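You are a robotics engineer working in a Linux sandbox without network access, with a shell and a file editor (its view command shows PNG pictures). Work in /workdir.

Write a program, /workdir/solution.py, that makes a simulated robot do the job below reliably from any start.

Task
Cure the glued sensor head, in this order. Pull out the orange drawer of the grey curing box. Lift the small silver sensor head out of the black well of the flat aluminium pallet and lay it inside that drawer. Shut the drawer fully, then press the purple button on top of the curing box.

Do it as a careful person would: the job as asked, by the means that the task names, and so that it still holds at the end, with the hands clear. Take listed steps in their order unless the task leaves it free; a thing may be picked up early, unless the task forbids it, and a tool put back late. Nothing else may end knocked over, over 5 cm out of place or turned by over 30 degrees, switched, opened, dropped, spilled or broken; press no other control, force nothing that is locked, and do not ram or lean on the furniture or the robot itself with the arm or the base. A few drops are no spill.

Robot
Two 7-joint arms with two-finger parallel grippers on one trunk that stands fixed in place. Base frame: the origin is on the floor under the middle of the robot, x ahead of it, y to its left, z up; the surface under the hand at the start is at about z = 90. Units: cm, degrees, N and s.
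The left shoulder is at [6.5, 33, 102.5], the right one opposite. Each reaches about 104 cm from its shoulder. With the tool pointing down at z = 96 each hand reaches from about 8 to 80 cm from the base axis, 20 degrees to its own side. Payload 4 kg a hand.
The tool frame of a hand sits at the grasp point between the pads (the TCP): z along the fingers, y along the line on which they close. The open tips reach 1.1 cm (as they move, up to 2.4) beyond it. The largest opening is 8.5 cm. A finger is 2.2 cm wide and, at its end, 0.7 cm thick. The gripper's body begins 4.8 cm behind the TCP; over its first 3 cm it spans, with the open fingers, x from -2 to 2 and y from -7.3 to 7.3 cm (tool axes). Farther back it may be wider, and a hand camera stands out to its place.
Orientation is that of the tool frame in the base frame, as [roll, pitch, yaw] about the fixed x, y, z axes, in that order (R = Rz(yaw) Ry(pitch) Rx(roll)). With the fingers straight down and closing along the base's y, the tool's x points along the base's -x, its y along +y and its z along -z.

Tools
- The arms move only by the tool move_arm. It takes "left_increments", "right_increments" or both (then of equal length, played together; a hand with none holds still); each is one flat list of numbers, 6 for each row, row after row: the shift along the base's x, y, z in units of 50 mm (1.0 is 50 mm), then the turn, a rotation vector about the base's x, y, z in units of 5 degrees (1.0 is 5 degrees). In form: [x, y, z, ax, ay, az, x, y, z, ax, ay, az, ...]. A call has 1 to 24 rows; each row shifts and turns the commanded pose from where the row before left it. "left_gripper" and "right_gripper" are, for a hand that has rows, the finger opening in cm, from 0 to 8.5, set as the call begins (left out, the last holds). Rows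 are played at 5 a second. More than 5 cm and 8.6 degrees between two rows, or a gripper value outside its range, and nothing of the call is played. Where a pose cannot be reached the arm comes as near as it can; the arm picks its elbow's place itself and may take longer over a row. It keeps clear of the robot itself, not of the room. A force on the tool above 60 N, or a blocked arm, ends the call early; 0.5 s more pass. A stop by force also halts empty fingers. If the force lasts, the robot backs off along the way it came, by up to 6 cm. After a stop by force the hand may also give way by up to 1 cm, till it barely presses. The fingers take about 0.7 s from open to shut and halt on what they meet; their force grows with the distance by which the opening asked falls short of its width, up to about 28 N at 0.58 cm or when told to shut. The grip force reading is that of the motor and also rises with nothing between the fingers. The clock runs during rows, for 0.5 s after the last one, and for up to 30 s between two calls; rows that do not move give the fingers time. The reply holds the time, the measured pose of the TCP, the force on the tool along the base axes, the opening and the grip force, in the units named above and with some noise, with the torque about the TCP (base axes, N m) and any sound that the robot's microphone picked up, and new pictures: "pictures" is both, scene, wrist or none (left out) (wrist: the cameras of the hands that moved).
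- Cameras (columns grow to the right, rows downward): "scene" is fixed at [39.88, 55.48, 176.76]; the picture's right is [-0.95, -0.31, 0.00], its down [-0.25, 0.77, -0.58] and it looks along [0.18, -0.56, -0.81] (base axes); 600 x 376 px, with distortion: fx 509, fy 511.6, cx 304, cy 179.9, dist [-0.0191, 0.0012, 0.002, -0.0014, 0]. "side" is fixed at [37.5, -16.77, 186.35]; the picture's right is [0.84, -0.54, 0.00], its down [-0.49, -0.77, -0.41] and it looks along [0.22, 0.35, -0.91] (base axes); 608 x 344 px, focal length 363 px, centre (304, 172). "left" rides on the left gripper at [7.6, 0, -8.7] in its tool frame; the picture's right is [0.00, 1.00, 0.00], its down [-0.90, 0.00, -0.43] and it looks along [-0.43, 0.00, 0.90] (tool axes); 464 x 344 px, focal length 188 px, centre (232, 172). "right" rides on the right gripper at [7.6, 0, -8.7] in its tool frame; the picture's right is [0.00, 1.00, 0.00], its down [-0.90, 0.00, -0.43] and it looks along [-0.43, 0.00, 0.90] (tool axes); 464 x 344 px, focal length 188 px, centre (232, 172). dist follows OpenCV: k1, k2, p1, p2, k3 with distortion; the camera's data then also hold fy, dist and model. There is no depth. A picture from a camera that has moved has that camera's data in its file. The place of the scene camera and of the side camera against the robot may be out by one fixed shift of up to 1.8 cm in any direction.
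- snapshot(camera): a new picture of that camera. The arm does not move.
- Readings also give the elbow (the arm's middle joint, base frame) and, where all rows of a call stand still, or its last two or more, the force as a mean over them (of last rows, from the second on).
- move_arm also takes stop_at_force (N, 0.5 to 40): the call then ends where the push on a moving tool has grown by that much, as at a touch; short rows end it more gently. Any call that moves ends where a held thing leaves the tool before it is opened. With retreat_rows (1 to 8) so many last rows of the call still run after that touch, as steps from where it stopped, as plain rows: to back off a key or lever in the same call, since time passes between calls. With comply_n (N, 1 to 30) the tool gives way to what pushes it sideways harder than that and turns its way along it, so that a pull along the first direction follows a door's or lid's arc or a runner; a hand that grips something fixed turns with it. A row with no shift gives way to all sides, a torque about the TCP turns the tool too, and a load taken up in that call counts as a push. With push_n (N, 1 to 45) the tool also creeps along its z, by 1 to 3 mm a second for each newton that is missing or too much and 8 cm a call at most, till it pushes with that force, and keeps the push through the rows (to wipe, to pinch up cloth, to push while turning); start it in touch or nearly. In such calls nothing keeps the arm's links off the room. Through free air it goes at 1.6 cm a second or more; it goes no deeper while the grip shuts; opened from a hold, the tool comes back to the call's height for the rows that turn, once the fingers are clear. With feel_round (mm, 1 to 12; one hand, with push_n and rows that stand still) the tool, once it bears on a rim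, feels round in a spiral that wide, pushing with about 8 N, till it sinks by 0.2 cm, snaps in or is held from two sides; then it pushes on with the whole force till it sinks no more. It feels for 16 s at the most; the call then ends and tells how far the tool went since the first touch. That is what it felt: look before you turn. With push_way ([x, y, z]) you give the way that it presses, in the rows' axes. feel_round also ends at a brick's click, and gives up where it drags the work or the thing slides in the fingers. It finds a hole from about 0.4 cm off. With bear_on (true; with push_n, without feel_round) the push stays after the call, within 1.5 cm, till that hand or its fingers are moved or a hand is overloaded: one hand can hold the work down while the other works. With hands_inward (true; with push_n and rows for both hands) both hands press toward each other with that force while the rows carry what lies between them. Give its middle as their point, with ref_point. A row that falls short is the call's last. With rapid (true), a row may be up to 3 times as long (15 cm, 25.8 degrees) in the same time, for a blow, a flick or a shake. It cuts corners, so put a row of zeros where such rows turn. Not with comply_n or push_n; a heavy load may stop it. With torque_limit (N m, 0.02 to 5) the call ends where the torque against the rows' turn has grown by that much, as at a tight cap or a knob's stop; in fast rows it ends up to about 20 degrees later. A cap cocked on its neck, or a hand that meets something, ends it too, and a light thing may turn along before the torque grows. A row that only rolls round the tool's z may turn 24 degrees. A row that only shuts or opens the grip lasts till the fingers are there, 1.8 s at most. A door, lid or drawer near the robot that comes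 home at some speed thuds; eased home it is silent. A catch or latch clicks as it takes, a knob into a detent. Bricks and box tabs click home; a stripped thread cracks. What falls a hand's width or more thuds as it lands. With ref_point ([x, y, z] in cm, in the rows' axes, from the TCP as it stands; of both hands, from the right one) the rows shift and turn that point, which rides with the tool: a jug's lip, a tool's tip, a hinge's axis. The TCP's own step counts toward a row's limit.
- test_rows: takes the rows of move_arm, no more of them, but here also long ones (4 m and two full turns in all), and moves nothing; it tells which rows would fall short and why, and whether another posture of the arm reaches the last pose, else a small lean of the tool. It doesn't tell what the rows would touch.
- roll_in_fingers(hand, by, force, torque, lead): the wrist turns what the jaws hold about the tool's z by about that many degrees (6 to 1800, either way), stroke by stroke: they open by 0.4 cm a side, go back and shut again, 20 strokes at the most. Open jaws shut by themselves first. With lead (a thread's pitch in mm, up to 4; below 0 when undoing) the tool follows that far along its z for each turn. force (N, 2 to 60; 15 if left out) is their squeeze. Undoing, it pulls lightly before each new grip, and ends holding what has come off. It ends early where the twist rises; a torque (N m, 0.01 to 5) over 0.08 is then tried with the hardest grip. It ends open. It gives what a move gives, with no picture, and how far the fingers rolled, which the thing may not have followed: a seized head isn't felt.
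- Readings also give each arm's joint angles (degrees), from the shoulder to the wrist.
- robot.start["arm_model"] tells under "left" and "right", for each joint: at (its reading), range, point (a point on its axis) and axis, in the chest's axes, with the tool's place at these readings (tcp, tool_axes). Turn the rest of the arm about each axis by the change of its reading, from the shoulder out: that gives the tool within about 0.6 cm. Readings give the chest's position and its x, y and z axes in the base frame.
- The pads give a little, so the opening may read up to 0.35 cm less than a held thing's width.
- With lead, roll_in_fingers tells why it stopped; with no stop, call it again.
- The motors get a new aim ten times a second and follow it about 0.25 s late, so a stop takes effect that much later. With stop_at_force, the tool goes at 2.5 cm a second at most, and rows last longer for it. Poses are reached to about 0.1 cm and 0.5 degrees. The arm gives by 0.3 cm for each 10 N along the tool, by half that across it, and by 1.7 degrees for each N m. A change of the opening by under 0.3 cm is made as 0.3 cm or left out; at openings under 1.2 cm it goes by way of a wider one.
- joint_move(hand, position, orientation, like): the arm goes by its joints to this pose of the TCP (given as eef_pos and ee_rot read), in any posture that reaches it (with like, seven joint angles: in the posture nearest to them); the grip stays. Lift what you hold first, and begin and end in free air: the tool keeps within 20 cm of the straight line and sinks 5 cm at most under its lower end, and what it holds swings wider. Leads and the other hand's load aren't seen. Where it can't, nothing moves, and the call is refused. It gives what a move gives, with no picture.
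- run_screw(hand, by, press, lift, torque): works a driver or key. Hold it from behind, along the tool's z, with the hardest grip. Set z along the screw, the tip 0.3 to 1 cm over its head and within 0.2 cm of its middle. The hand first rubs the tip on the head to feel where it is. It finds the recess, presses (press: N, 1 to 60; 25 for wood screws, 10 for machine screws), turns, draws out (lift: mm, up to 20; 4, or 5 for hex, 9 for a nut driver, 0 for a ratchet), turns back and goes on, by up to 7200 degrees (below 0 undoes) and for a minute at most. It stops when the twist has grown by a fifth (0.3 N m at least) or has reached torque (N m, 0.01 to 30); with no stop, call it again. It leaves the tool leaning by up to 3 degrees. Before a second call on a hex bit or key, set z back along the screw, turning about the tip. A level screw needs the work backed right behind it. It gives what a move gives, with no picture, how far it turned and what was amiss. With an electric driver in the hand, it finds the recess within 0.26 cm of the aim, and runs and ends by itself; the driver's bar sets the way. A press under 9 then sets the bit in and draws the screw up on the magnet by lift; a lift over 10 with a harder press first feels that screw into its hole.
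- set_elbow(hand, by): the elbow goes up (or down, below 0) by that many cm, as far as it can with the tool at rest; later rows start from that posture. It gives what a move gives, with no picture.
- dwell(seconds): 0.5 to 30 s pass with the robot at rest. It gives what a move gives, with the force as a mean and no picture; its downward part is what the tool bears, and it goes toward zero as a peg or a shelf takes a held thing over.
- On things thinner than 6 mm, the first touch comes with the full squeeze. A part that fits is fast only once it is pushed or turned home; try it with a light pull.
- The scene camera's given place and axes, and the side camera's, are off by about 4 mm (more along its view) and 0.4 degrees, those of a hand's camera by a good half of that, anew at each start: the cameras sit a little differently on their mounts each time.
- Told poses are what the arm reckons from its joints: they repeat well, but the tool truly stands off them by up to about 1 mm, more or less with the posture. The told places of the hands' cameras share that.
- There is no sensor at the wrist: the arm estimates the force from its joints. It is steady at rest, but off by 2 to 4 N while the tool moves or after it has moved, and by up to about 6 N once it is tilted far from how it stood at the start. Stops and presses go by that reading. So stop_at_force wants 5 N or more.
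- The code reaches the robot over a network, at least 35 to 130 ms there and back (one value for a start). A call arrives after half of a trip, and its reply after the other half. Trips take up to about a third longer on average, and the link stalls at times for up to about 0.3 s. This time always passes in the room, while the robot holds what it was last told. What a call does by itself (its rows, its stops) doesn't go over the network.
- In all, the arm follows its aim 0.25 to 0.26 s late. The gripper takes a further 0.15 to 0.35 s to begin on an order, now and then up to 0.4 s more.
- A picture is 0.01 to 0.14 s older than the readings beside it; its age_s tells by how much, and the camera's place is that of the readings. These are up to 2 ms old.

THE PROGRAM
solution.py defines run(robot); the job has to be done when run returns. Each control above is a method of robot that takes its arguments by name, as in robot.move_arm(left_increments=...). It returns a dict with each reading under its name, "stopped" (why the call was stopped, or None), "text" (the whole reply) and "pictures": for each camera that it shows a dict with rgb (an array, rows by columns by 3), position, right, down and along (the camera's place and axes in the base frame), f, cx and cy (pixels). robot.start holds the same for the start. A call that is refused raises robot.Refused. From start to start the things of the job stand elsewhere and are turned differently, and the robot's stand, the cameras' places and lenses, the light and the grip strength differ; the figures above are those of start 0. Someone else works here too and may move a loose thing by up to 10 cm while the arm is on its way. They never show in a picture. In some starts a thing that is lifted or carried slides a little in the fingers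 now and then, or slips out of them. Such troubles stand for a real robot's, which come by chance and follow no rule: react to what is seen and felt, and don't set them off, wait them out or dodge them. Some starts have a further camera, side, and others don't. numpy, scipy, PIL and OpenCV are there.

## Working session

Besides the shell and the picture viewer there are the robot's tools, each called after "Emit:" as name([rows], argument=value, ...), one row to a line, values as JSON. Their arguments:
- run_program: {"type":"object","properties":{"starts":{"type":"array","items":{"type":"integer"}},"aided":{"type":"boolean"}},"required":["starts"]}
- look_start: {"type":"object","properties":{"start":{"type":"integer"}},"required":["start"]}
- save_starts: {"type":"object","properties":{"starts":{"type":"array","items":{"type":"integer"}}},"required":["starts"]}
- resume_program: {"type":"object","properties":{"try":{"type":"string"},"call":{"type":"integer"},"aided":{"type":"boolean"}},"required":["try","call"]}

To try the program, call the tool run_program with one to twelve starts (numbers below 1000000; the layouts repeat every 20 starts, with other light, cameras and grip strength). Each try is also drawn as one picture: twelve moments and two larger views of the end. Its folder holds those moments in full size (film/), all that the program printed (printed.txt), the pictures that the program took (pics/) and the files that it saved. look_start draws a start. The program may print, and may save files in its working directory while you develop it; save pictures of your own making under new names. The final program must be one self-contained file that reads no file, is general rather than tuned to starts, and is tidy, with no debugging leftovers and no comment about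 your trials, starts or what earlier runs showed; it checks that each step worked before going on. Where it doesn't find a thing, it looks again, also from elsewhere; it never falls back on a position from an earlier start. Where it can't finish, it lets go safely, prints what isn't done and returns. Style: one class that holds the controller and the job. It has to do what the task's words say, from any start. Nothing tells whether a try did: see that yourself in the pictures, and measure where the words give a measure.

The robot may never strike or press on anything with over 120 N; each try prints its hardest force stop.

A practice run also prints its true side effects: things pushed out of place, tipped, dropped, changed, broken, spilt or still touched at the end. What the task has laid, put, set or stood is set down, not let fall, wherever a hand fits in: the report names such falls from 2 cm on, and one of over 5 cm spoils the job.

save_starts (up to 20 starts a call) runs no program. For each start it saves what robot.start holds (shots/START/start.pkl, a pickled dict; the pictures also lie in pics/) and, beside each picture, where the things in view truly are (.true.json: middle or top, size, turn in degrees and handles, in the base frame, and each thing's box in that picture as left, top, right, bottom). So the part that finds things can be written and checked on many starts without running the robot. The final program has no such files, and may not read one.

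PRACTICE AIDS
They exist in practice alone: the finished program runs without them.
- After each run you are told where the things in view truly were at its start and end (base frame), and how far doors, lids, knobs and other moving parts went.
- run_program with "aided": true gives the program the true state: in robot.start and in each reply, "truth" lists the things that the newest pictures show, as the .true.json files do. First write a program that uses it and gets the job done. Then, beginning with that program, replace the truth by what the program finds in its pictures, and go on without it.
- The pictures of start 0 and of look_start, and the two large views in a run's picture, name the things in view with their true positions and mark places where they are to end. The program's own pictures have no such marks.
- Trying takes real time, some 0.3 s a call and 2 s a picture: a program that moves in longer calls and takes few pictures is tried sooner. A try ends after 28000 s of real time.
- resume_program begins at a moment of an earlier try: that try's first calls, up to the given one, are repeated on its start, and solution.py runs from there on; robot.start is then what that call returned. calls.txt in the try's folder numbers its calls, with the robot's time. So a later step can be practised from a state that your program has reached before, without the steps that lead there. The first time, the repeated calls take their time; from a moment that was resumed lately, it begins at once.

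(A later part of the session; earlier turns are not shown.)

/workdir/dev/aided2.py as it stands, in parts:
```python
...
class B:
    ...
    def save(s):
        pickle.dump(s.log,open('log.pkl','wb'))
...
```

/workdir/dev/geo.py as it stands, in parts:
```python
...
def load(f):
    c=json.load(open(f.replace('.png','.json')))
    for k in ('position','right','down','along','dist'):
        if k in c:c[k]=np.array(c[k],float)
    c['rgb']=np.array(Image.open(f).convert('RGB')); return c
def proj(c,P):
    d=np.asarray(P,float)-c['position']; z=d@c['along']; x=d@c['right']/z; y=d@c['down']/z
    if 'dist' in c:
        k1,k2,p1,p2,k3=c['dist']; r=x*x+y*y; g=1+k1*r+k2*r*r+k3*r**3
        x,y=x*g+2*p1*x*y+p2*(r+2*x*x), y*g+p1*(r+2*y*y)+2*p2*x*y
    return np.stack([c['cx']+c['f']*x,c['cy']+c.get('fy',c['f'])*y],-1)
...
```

Emit:
run_program(starts=[1,2,3,4,5,6,8,10,12,14], aided=true)

```text
start 1: the program ran to its end; ended at 126 s after 98 calls; force stops 1, the hardest at 60 N; side effects: part was dropped, not set down; sensor head was let fall 6 cm into its place; picture: runs/005_start1/film.png
truly, at the start (base frame, cm): curing drawer middle [71.0, 28.5, 92.7], slid to 0.0 (shut 0.0, open 11.5); sensor head middle [43.7, 3.0, 92.1], turned -90.0 degrees; purple start button middle [72.0, 24.0, 101.5], slid to -0.0 (shut 0.0, open 0.3); conveyor pallet middle [43.7, 3.0, 91.2], turned -90.0 degrees; red emergency stop button middle [54.8, 49.5, 96.5], slid to 0.0 (shut 0.0, open 0.6); main switch middle [60.7, 48.5, 95.4], turned to 90.0 degrees (shut 0.0, open 90.0); cure time dial middle [72.0, 33.0, 101.9], turned to 0.0 degrees (shut 0.0, open 110.0)
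truly, at the end (base frame, cm): curing drawer middle [71.0, 28.5, 92.7], slid to -0.0 (shut 0.0, open 11.5); sensor head middle [62.1, 18.4, 90.5], turned -74.0 degrees; purple start button middle [72.0, 24.0, 101.5], slid to -0.0 (shut 0.0, open 0.3); cure time dial middle [72.0, 33.0, 101.9], turned to 0.0 degrees (shut 0.0, open 110.0); red emergency stop button middle [54.8, 49.5, 96.5], slid to 0.0 (shut 0.0, open 0.6); main switch middle [60.7, 48.5, 95.4], turned to 90.0 degrees (shut 0.0, open 90.0); lid middle [71.7, 44.0, 94.5], turned -91.0 degrees; sample jar middle [71.7, 44.0, 92.4], turned -91.0 degrees; conveyor switch middle [60.7, 54.5, 95.4], turned to 0.0 degrees (shut 0.0, open 70.0); blue reset button middle [55.3, 57.5, 95.0], slid to -0.0 (shut 0.0, open 0.3); conveyor pallet middle [43.7, 3.0, 91.2], turned -90.0 degrees; transfer switch middle [60.7, 60.5, 95.4], turned to 0.0 degrees (shut 0.0, open 70.0); top right drawer middle [42.8, 18.2, 74.8], slid to 0.0 (shut 0.0, open 36.0); bench scale tare button middle [71.4, -3.5, 91.9], slid to -0.0 (shut 0.0, open 0.2); bench scale middle [80.0, 2.0, 90.9], turned -90.0 degrees; blue air lever middle [81.0, 60.0, 97.8], turned to 90.0 degrees (shut 0.0, open 90.0)
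truly, parts that move: curing drawer slides from 0 (shut) to 115 (open) mm: 0 at the start, 0 to 115 on the way, -0 at the end; purple start button slides from 0 (shut) to 3 (open) mm: -0 at the start, -0 to 2.1 on the way, -0 at the end; red emergency stop button slides from 0 (shut) to 6 (open) mm: 0 at the start, 0 to 0 on the way, 0 at the end; main switch turns from 0 (shut) to 90 (open) degrees: 90 at the start, 90 to 90 on the way, 90 at the end; cure time dial turns from 0 (shut) to 110 (open) degrees: 0 at the start, 0 to 0 on the way, 0 at the end; conveyor switch turns from 0 (shut) to 70 (open) degrees: 0 at the start, 0 to 0 on the way, 0 at the end; blue reset button slides from 0 (shut) to 3 (open) mm: -0 at the start, -0 to -0 on the way, -0 at the end; transfer switch turns from 0 (shut) to 70 (open) degrees: 0 at the start, 0 to 0 on the way, 0 at the end
SLIP
SLIP
SLIP

start 2: the program ran to its end; ended at 253 s after 119 calls; force stops 0; side effects: none; picture: runs/005_start2/film.png
truly, at the start (base frame, cm): curing drawer middle [66.0, 23.5, 92.7], slid to 0.0 (shut 0.0, open 11.5); sensor head middle [45.0, -5.5, 92.1], turned -90.0 degrees; purple start button middle [67.0, 19.0, 101.5], slid to -0.0 (shut 0.0, open 0.3); conveyor pallet middle [45.0, -5.5, 91.2], turned -90.0 degrees; red emergency stop button middle [49.8, 44.5, 96.5], slid to 0.0 (shut 0.0, open 0.6); cure time dial middle [67.0, 28.0, 101.9], turned to 0.0 degrees (shut 0.0, open 110.0); bench scale tare button middle [66.4, -8.5, 91.9], slid to -0.0 (shut 0.0, open 0.2); main switch middle [55.7, 43.5, 95.4], turned to 90.0 degrees (shut 0.0, open 90.0)
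truly, at the end (base frame, cm): curing drawer middle [66.0, 23.5, 92.7], slid to -0.0 (shut 0.0, open 11.5); sensor head middle [45.0, -5.5, 92.1], turned -90.0 degrees; purple start button middle [67.0, 19.0, 101.5], slid to -0.0 (shut 0.0, open 0.3); cure time dial middle [67.0, 28.0, 101.9], turned to 0.0 degrees (shut 0.0, open 110.0); red emergency stop button middle [49.8, 44.5, 96.5], slid to 0.0 (shut 0.0, open 0.6); main switch middle [55.7, 43.5, 95.4], turned to 90.0 degrees (shut 0.0, open 90.0); lid middle [73.0, 35.7, 94.5], turned -91.0 degrees; conveyor switch middle [55.7, 49.5, 95.4], turned to 0.0 degrees (shut 0.0, open 70.0); sample jar middle [73.0, 35.7, 92.4], turned -91.0 degrees; blue reset button middle [50.3, 52.5, 95.0], slid to -0.0 (shut 0.0, open 0.3); conveyor pallet middle [45.0, -5.5, 91.2], turned -90.0 degrees; transfer switch middle [55.7, 55.5, 95.4], turned to 0.0 degrees (shut 0.0, open 70.0); black camera button middle [50.3, 57.5, 95.0], slid to -0.0 (shut 0.0, open 0.3); top right drawer middle [37.7, 13.2, 74.8], slid to 0.0 (shut 0.0, open 36.0); bench scale tare button middle [66.4, -8.5, 91.9], slid to -0.0 (shut 0.0, open 0.2); bench scale middle [75.0, -3.0, 90.9], turned -90.0 degrees
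truly, parts that move: curing drawer slides from 0 (shut) to 115 (open) mm: 0 at the start, 0 to 115 on the way, -0 at the end; purple start button slides from 0 (shut) to 3 (open) mm: -0 at the start, -0 to 1.9 on the way, -0 at the end; red emergency stop button slides from 0 (shut) to 6 (open) mm: 0 at the start, 0 to 0 on the way, 0 at the end; cure time dial turns from 0 (shut) to 110 (open) degrees: 0 at the start, 0 to 0 on the way, 0 at the end; bench scale tare button slides from 0 (shut) to 2 (open) mm: -0 at the start, -0 to -0 on the way, -0 at the end; main switch turns from 0 (shut) to 90 (open) degrees: 90 at the start, 90 to 90 on the way, 90 at the end; conveyor switch turns from 0 (shut) to 70 (open) degrees: 0 at the start, 0 to 0 on the way, 0 at the end; blue reset button slides from 0 (shut) to 3 (open) mm: -0 at the start, -0 to -0 on the way, -0 at the end
SLIP
SLIP
SLIP

start 3: the program ran to its end; ended at 96 s after 61 calls; force stops 0; side effects: none; picture: runs/005_start3/film.png
truly, at the start (base frame, cm): curing drawer middle [71.0, 8.5, 92.7], slid to 0.0 (shut 0.0, open 11.5); sensor head middle [50.0, -12.9, 92.1], turned -90.0 degrees; purple start button middle [72.0, 4.0, 101.5], slid to -0.0 (shut 0.0, open 0.3); conveyor pallet middle [50.0, -12.9, 91.2], turned -90.0 degrees; red emergency stop button middle [54.8, 29.5, 96.5], slid to 0.0 (shut 0.0, open 0.6); main switch middle [60.7, 28.5, 95.4], turned to 90.0 degrees (shut 0.0, open 90.0); blue reset button middle [55.3, 37.5, 95.0], slid to -0.0 (shut 0.0, open 0.3); conveyor switch middle [60.7, 34.5, 95.4], turned to 0.0 degrees (shut 0.0, open 70.0); black camera button middle [55.3, 42.5, 95.0], slid to -0.0 (shut 0.0, open 0.3)
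truly, at the end (base frame, cm): curing drawer middle [71.0, 8.5, 92.7], slid to -0.0 (shut 0.0, open 11.5); sensor head middle [72.6, 8.4, 92.6], turned -90.0 degrees; purple start button middle [72.0, 4.0, 101.5], slid to -0.0 (shut 0.0, open 0.3); cure time dial middle [72.0, 13.0, 101.9], turned to 0.0 degrees (shut 0.0, open 110.0); red emergency stop button middle [54.8, 29.5, 96.5], slid to 0.0 (shut 0.0, open 0.6); main switch middle [60.7, 28.5, 95.4], turned to 90.0 degrees (shut 0.0, open 90.0); conveyor pallet middle [50.0, -12.9, 91.2], turned -90.0 degrees; conveyor switch middle [60.7, 34.5, 95.4], turned to 0.0 degrees (shut 0.0, open 70.0); blue reset button middle [55.3, 37.5, 95.0], slid to -0.0 (shut 0.0, open 0.3); lid middle [78.0, 28.1, 94.5], turned -91.0 degrees; sample jar middle [78.0, 28.1, 92.4], turned -91.0 degrees; transfer switch middle [60.7, 40.5, 95.4], turned to 0.0 degrees (shut 0.0, open 70.0); top right drawer middle [42.7, -1.8, 74.8], slid to 0.0 (shut 0.0, open 36.0); bench scale tare button middle [71.4, -23.5, 91.9], slid to -0.0 (shut 0.0, open 0.2); bench scale middle [80.0, -18.0, 90.9], turned -90.0 degrees; blue air lever middle [81.0, 40.0, 97.8], turned to 90.0 degrees (shut 0.0, open 90.0)
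truly, parts that move: curing drawer slides from 0 (shut) to 115 (open) mm: 0 at the start, 0 to 115 on the way, -0 at the end; purple start button slides from 0 (shut) to 3 (open) mm: -0 at the start, -0 to 1.8 on the way, -0 at the end; red emergency stop button slides from 0 (shut) to 6 (open) mm: 0 at the start, 0 to 0 on the way, 0 at the end; main switch turns from 0 (shut) to 90 (open) degrees: 90 at the start, 90 to 90 on the way, 90 at the end; blue reset button slides from 0 (shut) to 3 (open) mm: -0 at the start, -0 to -0 on the way, -0 at the end; conveyor switch turns from 0 (shut) to 70 (open) degrees: 0 at the start, 0 to 0 on the way, 0 at the end; black camera button slides from 0 (shut) to 3 (open) mm: -0 at the start, -0 to -0 on the way, -0 at the end; cure time dial turns from 0 (shut) to 110 (open) degrees: 0 at the start, 0 to 0 on the way, 0 at the end

start 4: the program ran to its end; ended at 116 s after 98 calls; force stops 0; side effects: part was dropped, not set down; sensor head was let fall 7 cm into its place; picture: runs/005_start4/film.png
truly, at the start (base frame, cm): curing drawer middle [71.0, 8.5, 92.7], slid to 0.0 (shut 0.0, open 11.5); sensor head middle [44.4, -17.0, 92.1], turned -90.0 degrees; purple start button middle [72.0, 4.0, 101.5], slid to -0.0 (shut 0.0, open 0.3); conveyor pallet middle [44.4, -17.0, 91.2], turned -90.0 degrees; red emergency stop button middle [54.8, 29.5, 96.5], slid to 0.0 (shut 0.0, open 0.6); main switch middle [60.7, 28.5, 95.4], turned to 90.0 degrees (shut 0.0, open 90.0); blue reset button middle [55.3, 37.5, 95.0], slid to -0.0 (shut 0.0, open 0.3); cure time dial middle [72.0, 13.0, 101.9], turned to 0.0 degrees (shut 0.0, open 110.0); conveyor switch middle [60.7, 34.5, 95.4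], turned to 0.0 degrees (shut 0.0, open 70.0)
truly, at the end (base frame, cm): curing drawer middle [71.0, 8.5, 92.7], slid to -0.0 (shut 0.0, open 11.5); sensor head middle [56.2, -2.8, 91.0], turned 101.0 degrees; purple start button middle [72.0, 4.0, 101.5], slid to -0.0 (shut 0.0, open 0.3); cure time dial middle [72.0, 13.0, 101.9], turned to 0.0 degrees (shut 0.0, open 110.0); red emergency stop button middle [54.8, 29.5, 96.5], slid to 0.0 (shut 0.0, open 0.6); main switch middle [60.7, 28.5, 95.4], turned to 90.0 degrees (shut 0.0, open 90.0); lid middle [72.4, 24.0, 94.5], turned -91.0 degrees; sample jar middle [72.4, 24.0, 92.4], turned -91.0 degrees; conveyor switch middle [60.7, 34.5, 95.4], turned to 0.0 degrees (shut 0.0, open 70.0); blue reset button middle [55.3, 37.5, 95.0], slid to -0.0 (shut 0.0, open 0.3); conveyor pallet middle [44.4, -17.0, 91.2], turned -90.0 degrees; transfer switch middle [60.7, 40.5, 95.4], turned to 0.0 degrees (shut 0.0, open 70.0); black camera button middle [55.3, 42.5, 95.0], slid to -0.0 (shut 0.0, open 0.3); top right drawer middle [42.7, -1.8, 74.8], slid to 0.0 (shut 0.0, open 36.0); bench scale tare button middle [71.4, -23.5, 91.9], slid to -0.0 (shut 0.0, open 0.2); bench scale middle [80.0, -18.0, 90.9], turned -90.0 degrees
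truly, parts that move: curing drawer slides from 0 (shut) to 115 (open) mm: 0 at the start, 0 to 115 on the way, -0 at the end; purple start button slides from 0 (shut) to 3 (open) mm: -0 at the start, -0 to 1.6 on the way, -0 at the end; red emergency stop button slides from 0 (shut) to 6 (open) mm: 0 at the start, 0 to 0 on the way, 0 at the end; main switch turns from 0 (shut) to 90 (open) degrees: 90 at the start, 90 to 90 on the way, 90 at the end; blue reset button slides from 0 (shut) to 3 (open) mm: -0 at the start, -0 to -0 on the way, -0 at the end; cure time dial turns from 0 (shut) to 110 (open) degrees: 0 at the start, 0 to 0 on the way, 0 at the end; conveyor switch turns from 0 (shut) to 70 (open) degrees: 0 at the start, 0 to 0 on the way, 0 at the end; transfer switch turns from 0 (shut) to 70 (open) degrees: 0 at the start, 0 to 0 on the way, 0 at the end
SLIP
SLIP
SLIP

start 5: the program ran to its end; ended at 93 s after 61 calls; force stops 0; side effects: none; picture: runs/005_start5/film.png
truly, at the start (base frame, cm): curing drawer middle [71.0, 8.5, 92.7], slid to 0.0 (shut 0.0, open 11.5); sensor head middle [52.6, -17.0, 92.1], turned -90.0 degrees; purple start button middle [72.0, 4.0, 101.5], slid to -0.0 (shut 0.0, open 0.3); red emergency stop button middle [54.8, 29.5, 96.5], slid to 0.0 (shut 0.0, open 0.6); conveyor pallet middle [52.6, -17.0, 91.2], turned -90.0 degrees; main switch middle [60.7, 28.5, 95.4], turned to 90.0 degrees (shut 0.0, open 90.0); blue reset button middle [55.3, 37.5, 95.0], slid to -0.0 (shut 0.0, open 0.3); conveyor switch middle [60.7, 34.5, 95.4], turned to 0.0 degrees (shut 0.0, open 70.0); cure time dial middle [72.0, 13.0, 101.9], turned to 0.0 degrees (shut 0.0, open 110.0)
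truly, at the end (base frame, cm): curing drawer middle [71.0, 8.5, 92.7], slid to -0.0 (shut 0.0, open 11.5); sensor head middle [72.4, 8.6, 92.6], turned -90.0 degrees; purple start button middle [72.0, 4.0, 101.5], slid to -0.0 (shut 0.0, open 0.3); cure time dial middle [72.0, 13.0, 101.9], turned to 0.0 degrees (shut 0.0, open 110.0); red emergency stop button middle [54.8, 29.5, 96.5], slid to 0.0 (shut 0.0, open 0.6); main switch middle [60.7, 28.5, 95.4], turned to 90.0 degrees (shut 0.0, open 90.0); conveyor switch middle [60.7, 34.5, 95.4], turned to 0.0 degrees (shut 0.0, open 70.0); conveyor pallet middle [52.6, -17.0, 91.2], turned -90.0 degrees; blue reset button middle [55.3, 37.5, 95.0], slid to -0.0 (shut 0.0, open 0.3); lid middle [80.6, 24.0, 94.5], turned -91.0 degrees; sample jar middle [80.6, 24.0, 92.4], turned -91.0 degrees; transfer switch middle [60.7, 40.5, 95.4], turned to 0.0 degrees (shut 0.0, open 70.0); black camera button middle [55.3, 42.5, 95.0], slid to -0.0 (shut 0.0, open 0.3); top right drawer middle [42.7, -1.8, 74.8], slid to 0.0 (shut 0.0, open 36.0); bench scale tare button middle [71.4, -23.5, 91.9], slid to -0.0 (shut 0.0, open 0.2); bench scale middle [80.0, -18.0, 90.9], turned -90.0 degrees
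truly, parts that move: curing drawer slides from 0 (shut) to 115 (open) mm: 0 at the start, 0 to 115 on the way, -0 at the end; purple start button slides from 0 (shut) to 3 (open) mm: -0 at the start, -0 to 3 on the way, -0 at the end; red emergency stop button slides from 0 (shut) to 6 (open) mm: 0 at the start, 0 to 0 on the way, 0 at the end; main switch turns from 0 (shut) to 90 (open) degrees: 90 at the start, 90 to 90 on the way, 90 at the end; blue reset button slides from 0 (shut) to 3 (open) mm: -0 at the start, -0 to -0 on the way, -0 at the end; conveyor switch turns from 0 (shut) to 70 (open) degrees: 0 at the start, 0 to 0 on the way, 0 at the end; cure time dial turns from 0 (shut) to 110 (open) degrees: 0 at the start, 0 to 0 on the way, 0 at the end; transfer switch turns from 0 (shut) to 70 (open) degrees: 0 at the start, 0 to 0 on the way, 0 at the end

start 6: the program ran to its end; ended at 117 s after 98 calls; force stops 0; side effects: part was dropped, not set down; sensor head was let fall 8 cm into its place; picture: runs/005_start6/film.png
truly, at the start (base frame, cm): curing drawer middle [66.0, 13.5, 92.7], slid to 0.0 (shut 0.0, open 11.5); sensor head middle [39.2, -12.0, 92.1], turned -90.0 degrees; purple start button middle [67.0, 9.0, 101.5], slid to -0.0 (shut 0.0, open 0.3); conveyor pallet middle [39.2, -12.0, 91.2], turned -90.0 degrees; red emergency stop button middle [49.8, 34.5, 96.5], slid to 0.0 (shut 0.0, open 0.6); main switch middle [55.7, 33.5, 95.4], turned to 90.0 degrees (shut 0.0, open 90.0); cure time dial middle [67.0, 18.0, 101.9], turned to 0.0 degrees (shut 0.0, open 110.0); blue reset button middle [50.3, 42.5, 95.0], slid to -0.0 (shut 0.0, open 0.3); conveyor switch middle [55.7, 39.5, 95.4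], turned to 0.0 degrees (shut 0.0, open 70.0); black camera button middle [50.3, 47.5, 95.0], slid to -0.0 (shut 0.0, open 0.3)
truly, at the end (base frame, cm): curing drawer middle [66.0, 13.5, 92.7], slid to -0.0 (shut 0.0, open 11.5); sensor head middle [52.8, 2.1, 91.0], turned 86.0 degrees; purple start button middle [67.0, 9.0, 101.5], slid to -0.0 (shut 0.0, open 0.3); cure time dial middle [67.0, 18.0, 101.9], turned to 0.0 degrees (shut 0.0, open 110.0); red emergency stop button middle [49.8, 34.5, 96.5], slid to 0.0 (shut 0.0, open 0.6); main switch middle [55.7, 33.5, 95.4], turned to 90.0 degrees (shut 0.0, open 90.0); lid middle [67.2, 29.0, 94.5], turned -91.0 degrees; sample jar middle [67.2, 29.0, 92.4], turned -91.0 degrees; conveyor switch middle [55.7, 39.5, 95.4], turned to 0.0 degrees (shut 0.0, open 70.0); blue reset button middle [50.3, 42.5, 95.0], slid to -0.0 (shut 0.0, open 0.3); conveyor pallet middle [39.2, -12.0, 91.2], turned -90.0 degrees; transfer switch middle [55.7, 45.5, 95.4], turned to 0.0 degrees (shut 0.0, open 70.0); top right drawer middle [37.7, 3.2, 74.8], slid to 0.0 (shut 0.0, open 36.0); bench scale tare button middle [66.4, -18.5, 91.9], slid to -0.0 (shut 0.0, open 0.2); bench scale middle [75.0, -13.0, 90.9], turned -90.0 degrees; blue air lever middle [76.0, 45.0, 97.8], turned to 90.0 degrees (shut 0.0, open 90.0)
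truly, parts that move: curing drawer slides from 0 (shut) to 115 (open) mm: 0 at the start, 0 to 115 on the way, -0 at the end; purple start button slides from 0 (shut) to 3 (open) mm: -0 at the start, -0 to 3 on the way, -0 at the end; red emergency stop button slides from 0 (shut) to 6 (open) mm: 0 at the start, 0 to 0 on the way, 0 at the end; main switch turns from 0 (shut) to 90 (open) degrees: 90 at the start, 90 to 90 on the way, 90 at the end; cure time dial turns from 0 (shut) to 110 (open) degrees: 0 at the start, 0 to 0 on the way, 0 at the end; blue reset button slides from 0 (shut) to 3 (open) mm: -0 at the start, -0 to -0 on the way, -0 at the end; conveyor switch turns from 0 (shut) to 70 (open) degrees: 0 at the start, 0 to 0 on the way, 0 at the end; black camera button slides from 0 (shut) to 3 (open) mm: -0 at the start, -0 to -0 on the way, -0 at the end
SLIP
SLIP
SLIP

start 8: the program ran to its end; ended at 97 s after 61 calls; force stops 0; side effects: none; picture: runs/005_start8/film.png
truly, at the start (base frame, cm): curing drawer middle [71.0, 18.5, 92.7], slid to 0.0 (shut 0.0, open 11.5); sensor head middle [56.1, -7.0, 92.1], turned -90.0 degrees; purple start button middle [72.0, 14.0, 101.5], slid to -0.0 (shut 0.0, open 0.3); conveyor pallet middle [56.1, -7.0, 91.2], turned -90.0 degrees; red emergency stop button middle [54.8, 39.5, 96.5], slid to 0.0 (shut 0.0, open 0.6)
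truly, at the end (base frame, cm): curing drawer middle [71.0, 18.5, 92.7], slid to -0.0 (shut 0.0, open 11.5); sensor head middle [72.5, 18.5, 92.6], turned -90.0 degrees; purple start button middle [72.0, 14.0, 101.5], slid to -0.0 (shut 0.0, open 0.3); cure time dial middle [72.0, 23.0, 101.9], turned to 0.0 degrees (shut 0.0, open 110.0); red emergency stop button middle [54.8, 39.5, 96.5], slid to 0.0 (shut 0.0, open 0.6); main switch middle [60.7, 38.5, 95.4], turned to 90.0 degrees (shut 0.0, open 90.0); conveyor switch middle [60.7, 44.5, 95.4], turned to 0.0 degrees (shut 0.0, open 70.0); conveyor pallet middle [56.1, -7.0, 91.2], turned -90.0 degrees; blue reset button middle [55.3, 47.5, 95.0], slid to -0.0 (shut 0.0, open 0.3); transfer switch middle [60.7, 50.5, 95.4], turned to 0.0 degrees (shut 0.0, open 70.0); lid middle [84.1, 34.0, 94.5], turned -91.0 degrees; black camera button middle [55.3, 52.5, 95.0], slid to -0.0 (shut 0.0, open 0.3); sample jar middle [84.1, 34.0, 92.4], turned -91.0 degrees; top right drawer middle [42.7, 8.2, 74.8], slid to 0.0 (shut 0.0, open 36.0); bench scale tare button middle [71.4, -13.5, 91.9], slid to -0.0 (shut 0.0, open 0.2); bench scale middle [80.0, -8.0, 90.9], turned -90.0 degrees
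truly, parts that move: curing drawer slides from 0 (shut) to 115 (open) mm: 0 at the start, 0 to 115 on the way, -0 at the end; purple start button slides from 0 (shut) to 3 (open) mm: -0 at the start, -0 to 1.8 on the way, -0 at the end; red emergency stop button slides from 0 (shut) to 6 (open) mm: 0 at the start, 0 to 0 on the way, 0 at the end; cure time dial turns from 0 (shut) to 110 (open) degrees: 0 at the start, 0 to 0 on the way, 0 at the end; main switch turns from 0 (shut) to 90 (open) degrees: 90 at the start, 90 to 90 on the way, 90 at the end; conveyor switch turns from 0 (shut) to 70 (open) degrees: 0 at the start, 0 to 0 on the way, 0 at the end; blue reset button slides from 0 (shut) to 3 (open) mm: -0 at the start, -0 to -0 on the way, -0 at the end; transfer switch turns from 0 (shut) to 70 (open) degrees: 0 at the start, 0 to 0 on the way, 0 at the end

start 10: the program ran to its end; ended at 117 s after 98 calls; force stops 0; side effects: part was dropped, not set down; sensor head was let fall 6 cm into its place; picture: runs/005_start10/film.png
truly, at the start (base frame, cm): curing drawer middle [66.0, 13.5, 92.7], slid to 0.0 (shut 0.0, open 11.5); sensor head middle [38.9, -12.0, 92.1], turned -90.0 degrees; purple start button middle [67.0, 9.0, 101.5], slid to -0.0 (shut 0.0, open 0.3); conveyor pallet middle [38.9, -12.0, 91.2], turned -90.0 degrees; red emergency stop button middle [49.8, 34.5, 96.5], slid to 0.0 (shut 0.0, open 0.6); main switch middle [55.7, 33.5, 95.4], turned to 90.0 degrees (shut 0.0, open 90.0); blue reset button middle [50.3, 42.5, 95.0], slid to -0.0 (shut 0.0, open 0.3); conveyor switch middle [55.7, 39.5, 95.4], turned to 0.0 degrees (shut 0.0, open 70.0); cure time dial middle [67.0, 18.0, 101.9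], turned to 0.0 degrees (shut 0.0, open 110.0); black camera button middle [50.3, 47.5, 95.0], slid to -0.0 (shut 0.0, open 0.3)
truly, at the end (base frame, cm): curing drawer middle [66.0, 13.5, 92.7], slid to -0.0 (shut 0.0, open 11.5); sensor head middle [54.5, 2.4, 90.5], turned -58.0 degrees; purple start button middle [67.0, 9.0, 101.5], slid to -0.0 (shut 0.0, open 0.3); cure time dial middle [67.0, 18.0, 101.9], turned to 0.0 degrees (shut 0.0, open 110.0); red emergency stop button middle [49.8, 34.5, 96.5], slid to 0.0 (shut 0.0, open 0.6); main switch middle [55.7, 33.5, 95.4], turned to 90.0 degrees (shut 0.0, open 90.0); lid middle [66.9, 29.0, 94.5], turned -91.0 degrees; sample jar middle [66.9, 29.0, 92.4], turned -91.0 degrees; conveyor switch middle [55.7, 39.5, 95.4], turned to 0.0 degrees (shut 0.0, open 70.0); blue reset button middle [50.3, 42.5, 95.0], slid to -0.0 (shut 0.0, open 0.3); conveyor pallet middle [38.9, -12.0, 91.2], turned -90.0 degrees; transfer switch middle [55.7, 45.5, 95.4], turned to 0.0 degrees (shut 0.0, open 70.0); top right drawer middle [37.7, 3.2, 74.8], slid to 0.0 (shut 0.0, open 36.0); bench scale tare button middle [66.4, -18.5, 91.9], slid to -0.0 (shut 0.0, open 0.2); bench scale middle [75.0, -13.0, 90.9], turned -90.0 degrees; glue dose dial middle [55.7, 51.5, 95.4], turned to 55.0 degrees (shut 0.0, open 110.0)
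truly, parts that move: curing drawer slides from 0 (shut) to 115 (open) mm: 0 at the start, 0 to 115 on the way, -0 at the end; purple start button slides from 0 (shut) to 3 (open) mm: -0 at the start, -0 to 3 on the way, -0 at the end; red emergency stop button slides from 0 (shut) to 6 (open) mm: 0 at the start, 0 to 0 on the way, 0 at the end; main switch turns from 0 (shut) to 90 (open) degrees: 90 at the start, 90 to 90 on the way, 90 at the end; blue reset button slides from 0 (shut) to 3 (open) mm: -0 at the start, -0 to -0 on the way, -0 at the end; conveyor switch turns from 0 (shut) to 70 (open) degrees: 0 at the start, 0 to 0 on the way, 0 at the end; cure time dial turns from 0 (shut) to 110 (open) degrees: 0 at the start, 0 to 0 on the way, 0 at the end; black camera button slides from 0 (shut) to 3 (open) mm: -0 at the start, -0 to -0 on the way, -0 at the end
SLIP
SLIP
SLIP

start 12: the program ran to its end; ended at 101 s after 61 calls; force stops 0; side effects: none; picture: runs/005_start12/film.png
truly, at the start (base frame, cm): curing drawer middle [71.0, 23.5, 92.7], slid to 0.0 (shut 0.0, open 11.5); sensor head middle [58.8, -2.0, 92.1], turned -90.0 degrees; purple start button middle [72.0, 19.0, 101.5], slid to -0.0 (shut 0.0, open 0.3); conveyor pallet middle [58.8, -2.0, 91.2], turned -90.0 degrees; red emergency stop button middle [54.8, 44.5, 96.5], slid to 0.0 (shut 0.0, open 0.6)
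truly, at the end (base frame, cm): curing drawer middle [71.0, 23.5, 92.7], slid to 0.0 (shut 0.0, open 11.5); sensor head middle [72.5, 23.4, 92.6], turned -90.0 degrees; purple start button middle [72.0, 19.0, 101.5], slid to -0.0 (shut 0.0, open 0.3); cure time dial middle [72.0, 28.0, 101.9], turned to 0.0 degrees (shut 0.0, open 110.0); red emergency stop button middle [54.8, 44.5, 96.5], slid to 0.0 (shut 0.0, open 0.6); main switch middle [60.7, 43.5, 95.4], turned to 90.0 degrees (shut 0.0, open 90.0); conveyor switch middle [60.7, 49.5, 95.4], turned to 0.0 degrees (shut 0.0, open 70.0); conveyor pallet middle [58.8, -2.0, 91.2], turned -90.0 degrees; blue reset button middle [55.3, 52.5, 95.0], slid to -0.0 (shut 0.0, open 0.3); transfer switch middle [60.7, 55.5, 95.4], turned to 0.0 degrees (shut 0.0, open 70.0); black camera button middle [55.3, 57.5, 95.0], slid to -0.0 (shut 0.0, open 0.3); lid middle [86.8, 39.0, 94.5], turned -91.0 degrees; top right drawer middle [42.8, 13.2, 74.8], slid to 0.0 (shut 0.0, open 36.0); sample jar middle [86.8, 39.0, 92.4], turned -91.0 degrees; bench scale tare button middle [71.4, -8.5, 91.9], slid to -0.0 (shut 0.0, open 0.2); bench scale middle [80.0, -3.0, 90.9], turned -90.0 degrees
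truly, parts that move: curing drawer slides from 0 (shut) to 115 (open) mm: 0 at the start, 0 to 115 on the way, 0 at the end; purple start button slides from 0 (shut) to 3 (open) mm: -0 at the start, -0 to 2.1 on the way, -0 at the end; red emergency stop button slides from 0 (shut) to 6 (open) mm: 0 at the start, 0 to 0 on the way, 0 at the end; cure time dial turns from 0 (shut) to 110 (open) degrees: 0 at the start, 0 to 0 on the way, 0 at the end; main switch turns from 0 (shut) to 90 (open) degrees: 90 at the start, 90 to 90 on the way, 90 at the end; conveyor switch turns from 0 (shut) to 70 (open) degrees: 0 at the start, 0 to 0 on the way, 0 at the end; blue reset button slides from 0 (shut) to 3 (open) mm: -0 at the start, -0 to -0 on the way, -0 at the end; transfer switch turns from 0 (shut) to 70 (open) degrees: 0 at the start, 0 to 0 on the way, 0 at the end

start 14: the program ran to its end; ended at 190 s after 112 calls; force stops 0; side effects: none; picture: runs/005_start14/film.png
truly, at the start (base frame, cm): curing drawer middle [66.0, 23.5, 92.7], slid to 0.0 (shut 0.0, open 11.5); sensor head middle [41.5, -2.0, 92.1], turned -90.0 degrees; purple start button middle [67.0, 19.0, 101.5], slid to -0.0 (shut 0.0, open 0.3); conveyor pallet middle [41.5, -2.0, 91.2], turned -90.0 degrees; red emergency stop button middle [49.8, 44.5, 96.5], slid to 0.0 (shut 0.0, open 0.6); bench scale tare button middle [66.4, -8.5, 91.9], slid to -0.0 (shut 0.0, open 0.2); main switch middle [55.7, 43.5, 95.4], turned to 90.0 degrees (shut 0.0, open 90.0)
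truly, at the end (base frame, cm): curing drawer middle [66.0, 23.5, 92.7], slid to -0.0 (shut 0.0, open 11.5); sensor head middle [41.5, -2.0, 92.1], turned -90.0 degrees; purple start button middle [67.0, 19.0, 101.5], slid to -0.0 (shut 0.0, open 0.3); cure time dial middle [67.0, 28.0, 101.9], turned to 0.0 degrees (shut 0.0, open 110.0); red emergency stop button middle [49.8, 44.5, 96.5], slid to 0.0 (shut 0.0, open 0.6); main switch middle [55.7, 43.5, 95.4], turned to 90.0 degrees (shut 0.0, open 90.0); lid middle [69.5, 39.0, 94.5], turned -91.0 degrees; conveyor switch middle [55.7, 49.5, 95.4], turned to 0.0 degrees (shut 0.0, open 70.0); sample jar middle [69.5, 39.0, 92.4], turned -91.0 degrees; blue reset button middle [50.3, 52.5, 95.0], slid to -0.0 (shut 0.0, open 0.3); conveyor pallet middle [41.5, -2.0, 91.2], turned -90.0 degrees; transfer switch middle [55.7, 55.5, 95.4], turned to 0.0 degrees (shut 0.0, open 70.0); top right drawer middle [37.8, 13.2, 74.8], slid to 0.0 (shut 0.0, open 36.0); bench scale tare button middle [66.4, -8.5, 91.9], slid to -0.0 (shut 0.0, open 0.2); bench scale middle [75.0, -3.0, 90.9], turned -90.0 degrees; blue air lever middle [76.0, 55.0, 97.8], turned to 90.0 degrees (shut 0.0, open 90.0)
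truly, parts that move: curing drawer slides from 0 (shut) to 115 (open) mm: 0 at the start, 0 to 115 on the way, -0 at the end; purple start button slides from 0 (shut) to 3 (open) mm: -0 at the start, -0 to 2 on the way, -0 at the end; red emergency stop button slides from 0 (shut) to 6 (open) mm: 0 at the start, 0 to 0 on the way, 0 at the end; bench scale tare button slides from 0 (shut) to 2 (open) mm: -0 at the start, -0 to -0 on the way, -0 at the end; main switch turns from 0 (shut) to 90 (open) degrees: 90 at the start, 90 to 90 on the way, 90 at the end; cure time dial turns from 0 (shut) to 110 (open) degrees: 0 at the start, 0 to 0 on the way, 0 at the end; conveyor switch turns from 0 (shut) to 70 (open) degrees: 0 at the start, 0 to 0 on the way, 0 at the end; blue reset button slides from 0 (shut) to 3 (open) mm: -0 at the start, -0 to -0 on the way, -0 at the end
SLIP
SLIP
SLIP
```

```bash
cd /workdir; cat > dev/tr.sh <<'E'
grep -v "^     \[\"stopped in row" $1 | sed -e "s/{'name': 'sensor head', //; s/'size': \[2.1, 1.3, 1.0\], //; s/, 'foot_top_z.*}//; s/ (left hand): the force on the tool changed.*/ force/; s/ j \[.*\] stop/ stop/" | cut -c1-${4:-190} | sed -n "$2,$3p"
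E
bash dev/tr.sh runs/005_start6/trace.txt 22 44; echo; bash dev/tr.sh runs/005_start2/trace.txt 14 26; grep -m3 -n "out of reach" runs/005_start14/trace.txt | cut -c1-250; grep -n -B3 "60\b.*N\|above 60\|force on the tool " runs/005_start1/trace.txt | grep -v "changed by" | cut -c1-250 | tail -3
```

```text
 ->[ 39.2  -12.    93.25] t 33.8 left [39.24, -12.0, 93.86] [179.8, -0.2, -179.8] F [-0.4, 0.8, 2.8] gap 4.0 0.1 stop stopped in row 11 force
touch dz [0.04 0.   0.01]
 ->[ 39.24 -12.    94.11] t 34.6 left [39.29, -12.0, 94.07] [179.8, -0.2, -179.8] F [-0.5, 1.5, -0.2] gap 4.0 0.0 stop None
   truth at 'centre': [39.2, -12.0, 92.1], 'yaw': -90.0, 'tilt': 0 [39.2, -12.0, 91.2] 11.5
 ->[ 39.29 -12.    94.07] t 36.8 left [39.29, -12.0, 94.07] [179.8, -0.2, -179.8] F [-0.5, 1.5, 0.0] gap 2.08 28.8 stop None
   truth held 'centre': [39.2, -12.0, 92.1], 'yaw': -90.0, 'tilt': 0 [39.2, -12.0, 91.2] 11.5
 ->[ 39.29 -12.    97.07] t 37.9 left [39.24, -11.97, 97.06] [179.8, -0.2, -179.8] F [2.1, 2.6, -0.7] gap 2.08 28.4 stop None
   truth lifted 'centre': [39.2, -12.0, 95.1], 'yaw': -90.0, 'tilt': 0 [39.2, -12.0, 91.2] 11.5
 ->[56.09 13.5  97.07] t 41.7 left [53.0, 4.04, 97.56] [-169.3, -1.5, -179.6] F [1.5, -0.1, 0.8] gap 2.08 29.0 stop stopped in row 16 (left hand): the arm was blocked (hand on something outs
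     ['stops so far: 1', 'stopped in row 16 (left hand): the arm was blocked (hand on something outside); the commanded pose is now the measured one']
   truth carried 'centre': [52.9, 3.7, 95.6], 'yaw': -90.0, 'tilt': 11 [39.2, -12.0, 91.2] 8.36
SLIP
 ->[ 53.     4.04 102.56] t 43.2 left [52.94, 4.22, 102.52] [-169.6, -1.6, -179.5] F [-0.3, 0.5, 0.7] gap 8.53 0.0 stop None
     ['stops so far: 1']
   truth after slip 'centre': [52.8, 2.1, 91.0], 'yaw': 86.0, 'tilt': 90 [39.2, -12.0, 91.2] 8.39
 ->[ 47.6    0.75 108.1 ] t 44.6 left [47.52, 0.68, 108.18] [-179.8, 0.1, -179.8] F [0.9, 1.6, 0.6] gap 8.53 0.1 stop None
     ['stops so far: 1']
   truth survey 'centre': [52.8, 2.1, 91.0], 'yaw': 86.0, 'tilt': 90 [39.2, -12.0, 91.2] 8.39
lean 0
 ->[52.8  2.1 99. ] t 46.3 left [52.88, 2.09, 98.9] [179.9, -0.2, 179.7] F [0.8, 1.2, 0.6] gap 4.0 0.0 stop None
     ['stops so far: 1']
   truth above 'centre': [52.8, 2.1, 91.0], 'yaw': 86.0, 'tilt': 90 [39.2, -12.0, 91.2] 8.39
 ->[52.8   2.1  94.75] t 47.3 left [52.8, 2.1, 94.76] [179.9, 0.2, -179.9] F [1.2, 1.9, 1.8] gap 4.0 0.1 stop None

 ->[ 50.5   9.  108.1] t 28.9 left [50.47, 8.94, 108.07] [179.8, 0.1, -179.9] F [0.0, 0.2, -0.9] gap 8.53 0.1 stop None
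   truth survey 'centre': [45.0, -5.5, 92.1], 'yaw': -90.0, 'tilt': 0 [45.0, -5.5, 91.2] 11.47
lean 0
 ->[ 45.   -5.5 100.1] t 30.8 left [49.45, 6.1, 106.46] [179.8, 0.1, -179.7] F [0.0, -0.9, 1.2] gap 4.03 0.0 stop None
     ['left hand out of reach, approached as far as the arm can: row 2 (row 2: joint 1 at its end (1 is at the shoulder); short by 3.6 cm and 0.0 degrees)']
   truth above 'centre': [45.0, -5.5, 92.1], 'yaw': -90.0, 'tilt': 0 [45.0, -5.5, 91.2] 11.47
 ->[45.   -5.5  95.85] t 31.8 left [49.5, 5.93, 106.26] [-179.8, 0.2, -179.7] F [0.3, 0.0, 0.0] gap 4.03 0.2 stop None
     ['left hand out of reach, approached as far as the arm can: row 1 (row 1: joint 1 at its end (1 is at the shoulder); short by 3.0 cm and 0.0 degrees)']
   truth near 'centre': [45.0, -5.5, 92.1], 'yaw': -90.0, 'tilt': 0 [45.0, -5.5, 91.2] 11.47
 ->[45.   -5.5  94.45] t 32.7 left [49.46, 5.7, 106.06] [-179.8, 0.2, -179.2] F [1.1, -0.3, 1.4] gap 4.03 0.1 stop None
     ['left hand out of reach, approached as far as the arm can: row 1 (row 1: joint 1 at its end (1 is at the shoulder); short by 3.1 cm and 0.0 degrees)']
 ->[45.   -5.5  93.25] t 76.3 left [45.53, -0.56, 95.62] [-172.6, 2.3, -176.7] F [-0.3, -0.9, -0.3] gap 4.03 0.0 stop None
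touch dz [0.53 4.94 1.77]
19:     ['left hand out of reach, approached as far as the arm can: row 3 (row 3: joint 1 at its end (1 is at the shoulder); short by 1.1 cm and 0.0 degrees)']
22:     ['left hand out of reach, approached as far as the arm can: row 1 (row 1: joint 1 at its end (1 is at the shoulder); short by 3.3 cm and 0.0 degrees)']
25:     ['left hand out of reach, approached as far as the arm can: row 1 (row 1: joint 1 at its end (1 is at the shoulder); short by 3.4 cm and 0.0 degrees)']
146-   truth  {'name': 'sensor head', 'centre': [62.1, 18.4, 90.5], 'size': [2.1, 1.3, 1.0], 'yaw': -74.0, 'tilt': 0, 'foot_top_z': [90.0, 91.0]} [43.7, 3.0, 91.2] -0.0
147- t 125.7 left [55.33, 28.52, 111.11] [179.7, 0.3, 180.0] F [0.3, -0.4, -0.1] gap 8.52 0.2 j [149.2, -47.9, 87.2, 63.5, 52.2, 109.4, 139.7] stop None
148:     ['stops so far: 2, the hardest at 60 N']
```

```bash
cd /workdir; for s in 2 14 1 6; do echo start $s; grep -- "->" runs/005_start$s/trace.txt | sed -e 's/F \[[^]]*\]//; s/gap [0-9. ]*//; s/stop.*//; s/.*\] t /t /' | sed -n '2,11p' | awk 'NR!=5 && NR!=7 && NR!=8'; done; grep -n "above 60\|60 N" runs/005_start1/trace.txt | head -2 | cut -c1-260;  grep -n "press dz\|click" runs/005_start{3,5,8,12}/trace.txt | cut -c1-90; grep -B2 "press dz" runs/005_start{3,5,8,12}/trace.txt | grep -- '->' | cut -c25-230
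```

```text
start 2
t 5.0 left [50.41, 23.55, 111.2] [180.0, -0.2, -180.0]  j [27.9, 20.0, 24.9, 71.1, -8.3, 90.8, 175.6] 
t 6.3 left [53.34, 23.42, 102.22] [180.0, -0.1, -180.0]  j [22.6, 25.3, 17.9, 79.2, -7.8, 76.9, 175.4] 
t 9.5 left [53.76, 23.57, 100.76] [-145.0, -0.1, -89.8]  j [65.3, 10.4, 56.0, 118.5, -4.2, 21.2, 80.8] 
t 12.9 left [57.73, 23.52, 95.17] [-145.0, 0.1, -89.9]  j [43.2, 19.6, 35.5, 117.6, -18.3, 12.3, 93.9] 
t 20.2 left [46.88, 23.52, 95.29] [-145.0, 0.2, -89.4]  j [84.1, 10.7, 71.1, 134.4, -2.5, 8.3, 75.6] 
t 25.9 left [41.61, 23.46, 101.84] [-144.7, 0.4, -91.0]  j [146.5, 16.8, 137.9, 132.6, -12.1, 25.3, 89.6] 
t 28.9 left [50.47, 8.94, 108.07] [179.8, 0.1, -179.9]  j [175.4, -37.7, 115.5, 66.1, 33.8, 94.7, 128.7] 
start 14
t 5.0 left [50.37, 23.57, 111.21] [-180.0, -0.2, 180.0]  j [27.9, 20.0, 24.7, 71.1, -8.2, 90.8, 175.5] 
t 6.3 left [53.46, 23.47, 102.26] [-180.0, -0.1, 180.0]  j [22.5, 25.4, 17.9, 78.9, -7.8, 77.0, 175.5] 
t 9.3 left [53.76, 23.5, 100.64] [-144.9, 0.2, -89.9]  j [65.0, 10.4, 55.3, 118.7, -2.8, 20.9, 79.5] 
t 12.6 left [57.66, 23.47, 95.21] [-144.9, 0.4, -90.0]  j [43.4, 19.5, 35.4, 117.7, -16.5, 12.1, 92.1] 
t 19.7 left [46.78, 23.48, 95.29] [-145.3, -0.1, -89.6]  j [83.2, 10.0, 70.0, 134.3, -0.4, 8.7, 73.7] 
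t 25.3 left [41.59, 23.37, 101.87] [-145.2, 0.7, -90.6]  j [146.3, 16.6, 137.1, 132.0, -10.2, 26.1, 87.1] 
t 28.3 left [48.81, 10.78, 108.0] [-179.9, -0.1, -179.8]  j [173.5, -31.4, 123.2, 71.5, 25.7, 90.0, 133.8] 
start 1
t 5.4 left [55.39, 28.48, 111.28] [180.0, 0.0, 179.9]  j [149.5, -42.2, 99.2, 62.7, 43.1, 104.2, 145.8] 
t 6.6 left [58.37, 28.49, 102.16] [180.0, -0.1, 179.9]  j [149.7, -48.8, 102.7, 70.6, 47.3, 93.7, 143.2] 
t 10.4 left [58.86, 28.48, 100.64] [-145.2, 0.0, -89.9]  j [142.3, -18.0, 127.3, 112.2, 45.0, 28.1, 45.6] 
t 13.8 left [62.64, 28.56, 95.25] [-144.9, 0.1, -89.8]  j [154.3, -26.1, 140.3, 111.1, 61.1, 22.7, 31.5] 
t 20.7 left [51.69, 28.58, 95.27] [-144.9, -0.3, -89.7]  j [149.4, -11.7, 139.4, 129.3, 61.4, 13.1, 25.5] 
t 26.9 left [46.53, 28.65, 101.85] [-145.0, 0.2, -90.5]  j [77.8, -11.8, 58.5, 128.8, 42.8, 29.4, 41.0] 
t 29.8 left [52.45, 15.54, 107.99] [-180.0, 0.1, 180.0]  j [162.8, -43.5, 99.0, 68.9, 43.6, 99.2, 128.2] 
start 6
t 4.3 left [50.44, 13.51, 111.16] [179.9, -0.1, -180.0]  j [25.9, 24.1, 4.1, 63.7, -1.7, 92.4, 157.7] 
t 5.5 left [53.43, 13.5, 102.16] [179.9, -0.1, -180.0]  j [25.2, 29.1, 5.2, 72.2, -2.5, 78.9, 159.8] 
t 8.5 left [53.69, 13.51, 100.81] [-144.9, 0.1, -89.6]  j [74.5, 17.0, 52.4, 111.6, 4.8, 26.2, 58.8] 
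t 11.8 left [57.75, 13.5, 95.17] [-144.9, 0.1, -89.9]  j [58.8, 25.1, 39.6, 110.9, -2.7, 17.1, 65.9] 
t 18.9 left [46.69, 13.49, 95.27] [-145.0, -0.2, -89.9]  j [90.2, 18.3, 62.8, 126.7, 7.7, 14.6, 49.8] 
t 23.8 left [41.67, 13.43, 101.72] [-144.9, 0.5, -90.6]  j [135.9, 13.3, 103.8, 124.9, 13.4, 29.5, 45.6] 
t 26.9 left [47.54, 0.79, 108.1] [179.7, 0.2, -179.8]  j [57.6, 32.7, 39.7, 60.6, -19.9, 92.9, 156.1] 
80: ->[62.1  18.4  94.25] t 69.7 left [62.08, 17.8, 95.4] [179.5, 0.4, 179.5] F [0.3, -6.9, -0.1] gap 4.64 0.0 j [164.7, -61.5, 98.2, 65.3, 61.4, 95.0, 131.4] stop stopped in row 2 (left hand): the force on the tool passed its limit at 60 N (the readings are f
81:     ['stops so far: 2, the hardest at 60 N', 'stopped in row 2 (left hand): the force on the tool passed its limit at 60 N (the readings are from after the stop); the commanded pose is now the measured one']
runs/005_start3/trace.txt:50:     ['heard: click', "stopped in row 10 (left hand): the for
runs/005_start3/trace.txt:61:     ['heard: click, click', "stopped in row 19 (left hand): 
runs/005_start3/trace.txt:62:press dz [ 0.01734526 -0.02       -0.30001878]
runs/005_start5/trace.txt:50:     ['heard: click', "stopped in row 10 (left hand): the for
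runs/005_start5/trace.txt:61:     ['heard: click']
runs/005_start5/trace.txt:62:press dz [ 0.01734526 -0.05       -0.37001878]
runs/005_start8/trace.txt:50:     ['heard: click', "stopped in row 9 (left hand): the forc
runs/005_start8/trace.txt:61:     ['heard: click', "stopped in row 19 (left hand): the for
runs/005_start8/trace.txt:62:press dz [-0.05281354  0.02       -0.21148445]
runs/005_start12/trace.txt:50:     ['heard: click', "stopped in row 10 (left hand): the fo
runs/005_start12/trace.txt:61:     ['heard: click', "stopped in row 19 (left hand): the fo
runs/005_start12/trace.txt:62:press dz [-0.0113527   0.02       -0.27292293]
t- ->[ 71.98   4.   103.54] t 83.3 left [72.0, 3.98, 104.24] [-179.8, 25.5, -180.0] F [-0.4, 0.0, 4.0] gap 0.0 21.3 j [28.4, 43.0, -0.5, 49.0, 13.3, 65.8, 148.3] stop stopped in row 19 (left hand): the forc
t- ->[ 71.98   4.   103.54] t 80.8 left [72.0, 3.95, 104.17] [-179.9, 24.9, 179.9] F [-0.9, -0.6, 3.5] gap 0.0 21.0 j [25.0, 44.0, -9.2, 47.5, 20.1, 67.9, 145.5] stop None
t- ->[ 72.21  14.   103.53] t 84.6 left [72.16, 14.02, 104.32] [-180.0, 20.6, 179.8] F [0.2, -0.3, 3.1] gap 0.0 29.1 j [7.6, 42.7, -27.8, 51.8, 28.8, 71.1, 149.2] stop stopped in row 19 (left hand): the for
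xt- ->[ 72.44  19.   103.5 ] t 88.8 left [72.43, 19.02, 104.23] [-180.0, 15.5, -179.7] F [-0.2, 1.6, 1.6] gap 0.0 31.9 j [-4.0, 51.0, -56.2, 45.2, 49.0, 84.8, 147.5] stop stopped in row 19 (left hand): the 
```

```bash
cd /workdir/dev; cat > crops.py <<'E'
from geo import *
import glob,re,ast
def truths(run):
    T=[]
    for l in open(run+'/trace.txt'):
        if l.startswith('   truth'):
            m=re.search(r'\{.*\}',l); T.append((l[9:].split('{')[0].strip(),ast.literal_eval(m.group(0)) if m else None))
    F=sorted(glob.glob(run+'/pics/*_left.png'))[1:]
    assert len(F)==len(T),(len(F),len(T))
    return [(f,a,b) for f,(a,b) in zip(F,T)]
if __name__=='__main__':
    rows=[]
    for s in (1,4,6,10,3,5,8,12):
        row=[]
        for f,tag,t in truths(f'../runs/005_start{s}'):
            if t and tag in ('after slip','survey','above','near','up') and (s in (3,5,8,12) or t['centre'][2]<91.5):
                c=load(f); u,v=proj(c,t['centre']); d=(np.array(t['centre'])-c['position'])@c['along']; r=3.2*c['f']/d
                M=np.array([[r/100,0,u-r],[0,r/100,v-r]]); im=cv2.warpAffine(c['rgb'],M,(200,200),flags=cv2.INTER_CUBIC|cv2.WARP_INVERSE_MAP)
                cv2.putText(im,f"{s} {tag} t{t['tilt']}",(2,12),0,0.45,(255,0,0)); row.append(im)
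        row=row[:5]+[np.zeros((200,200,3),np.uint8)]*(5-len(row[:5])); rows.append(np.hstack(row))
    Image.fromarray(np.hstack([np.vstack(rows[:4]),np.vstack(rows[4:])])).save('/tmp/a.png')
E
python3 crops.py
```

```text
(no output)
```

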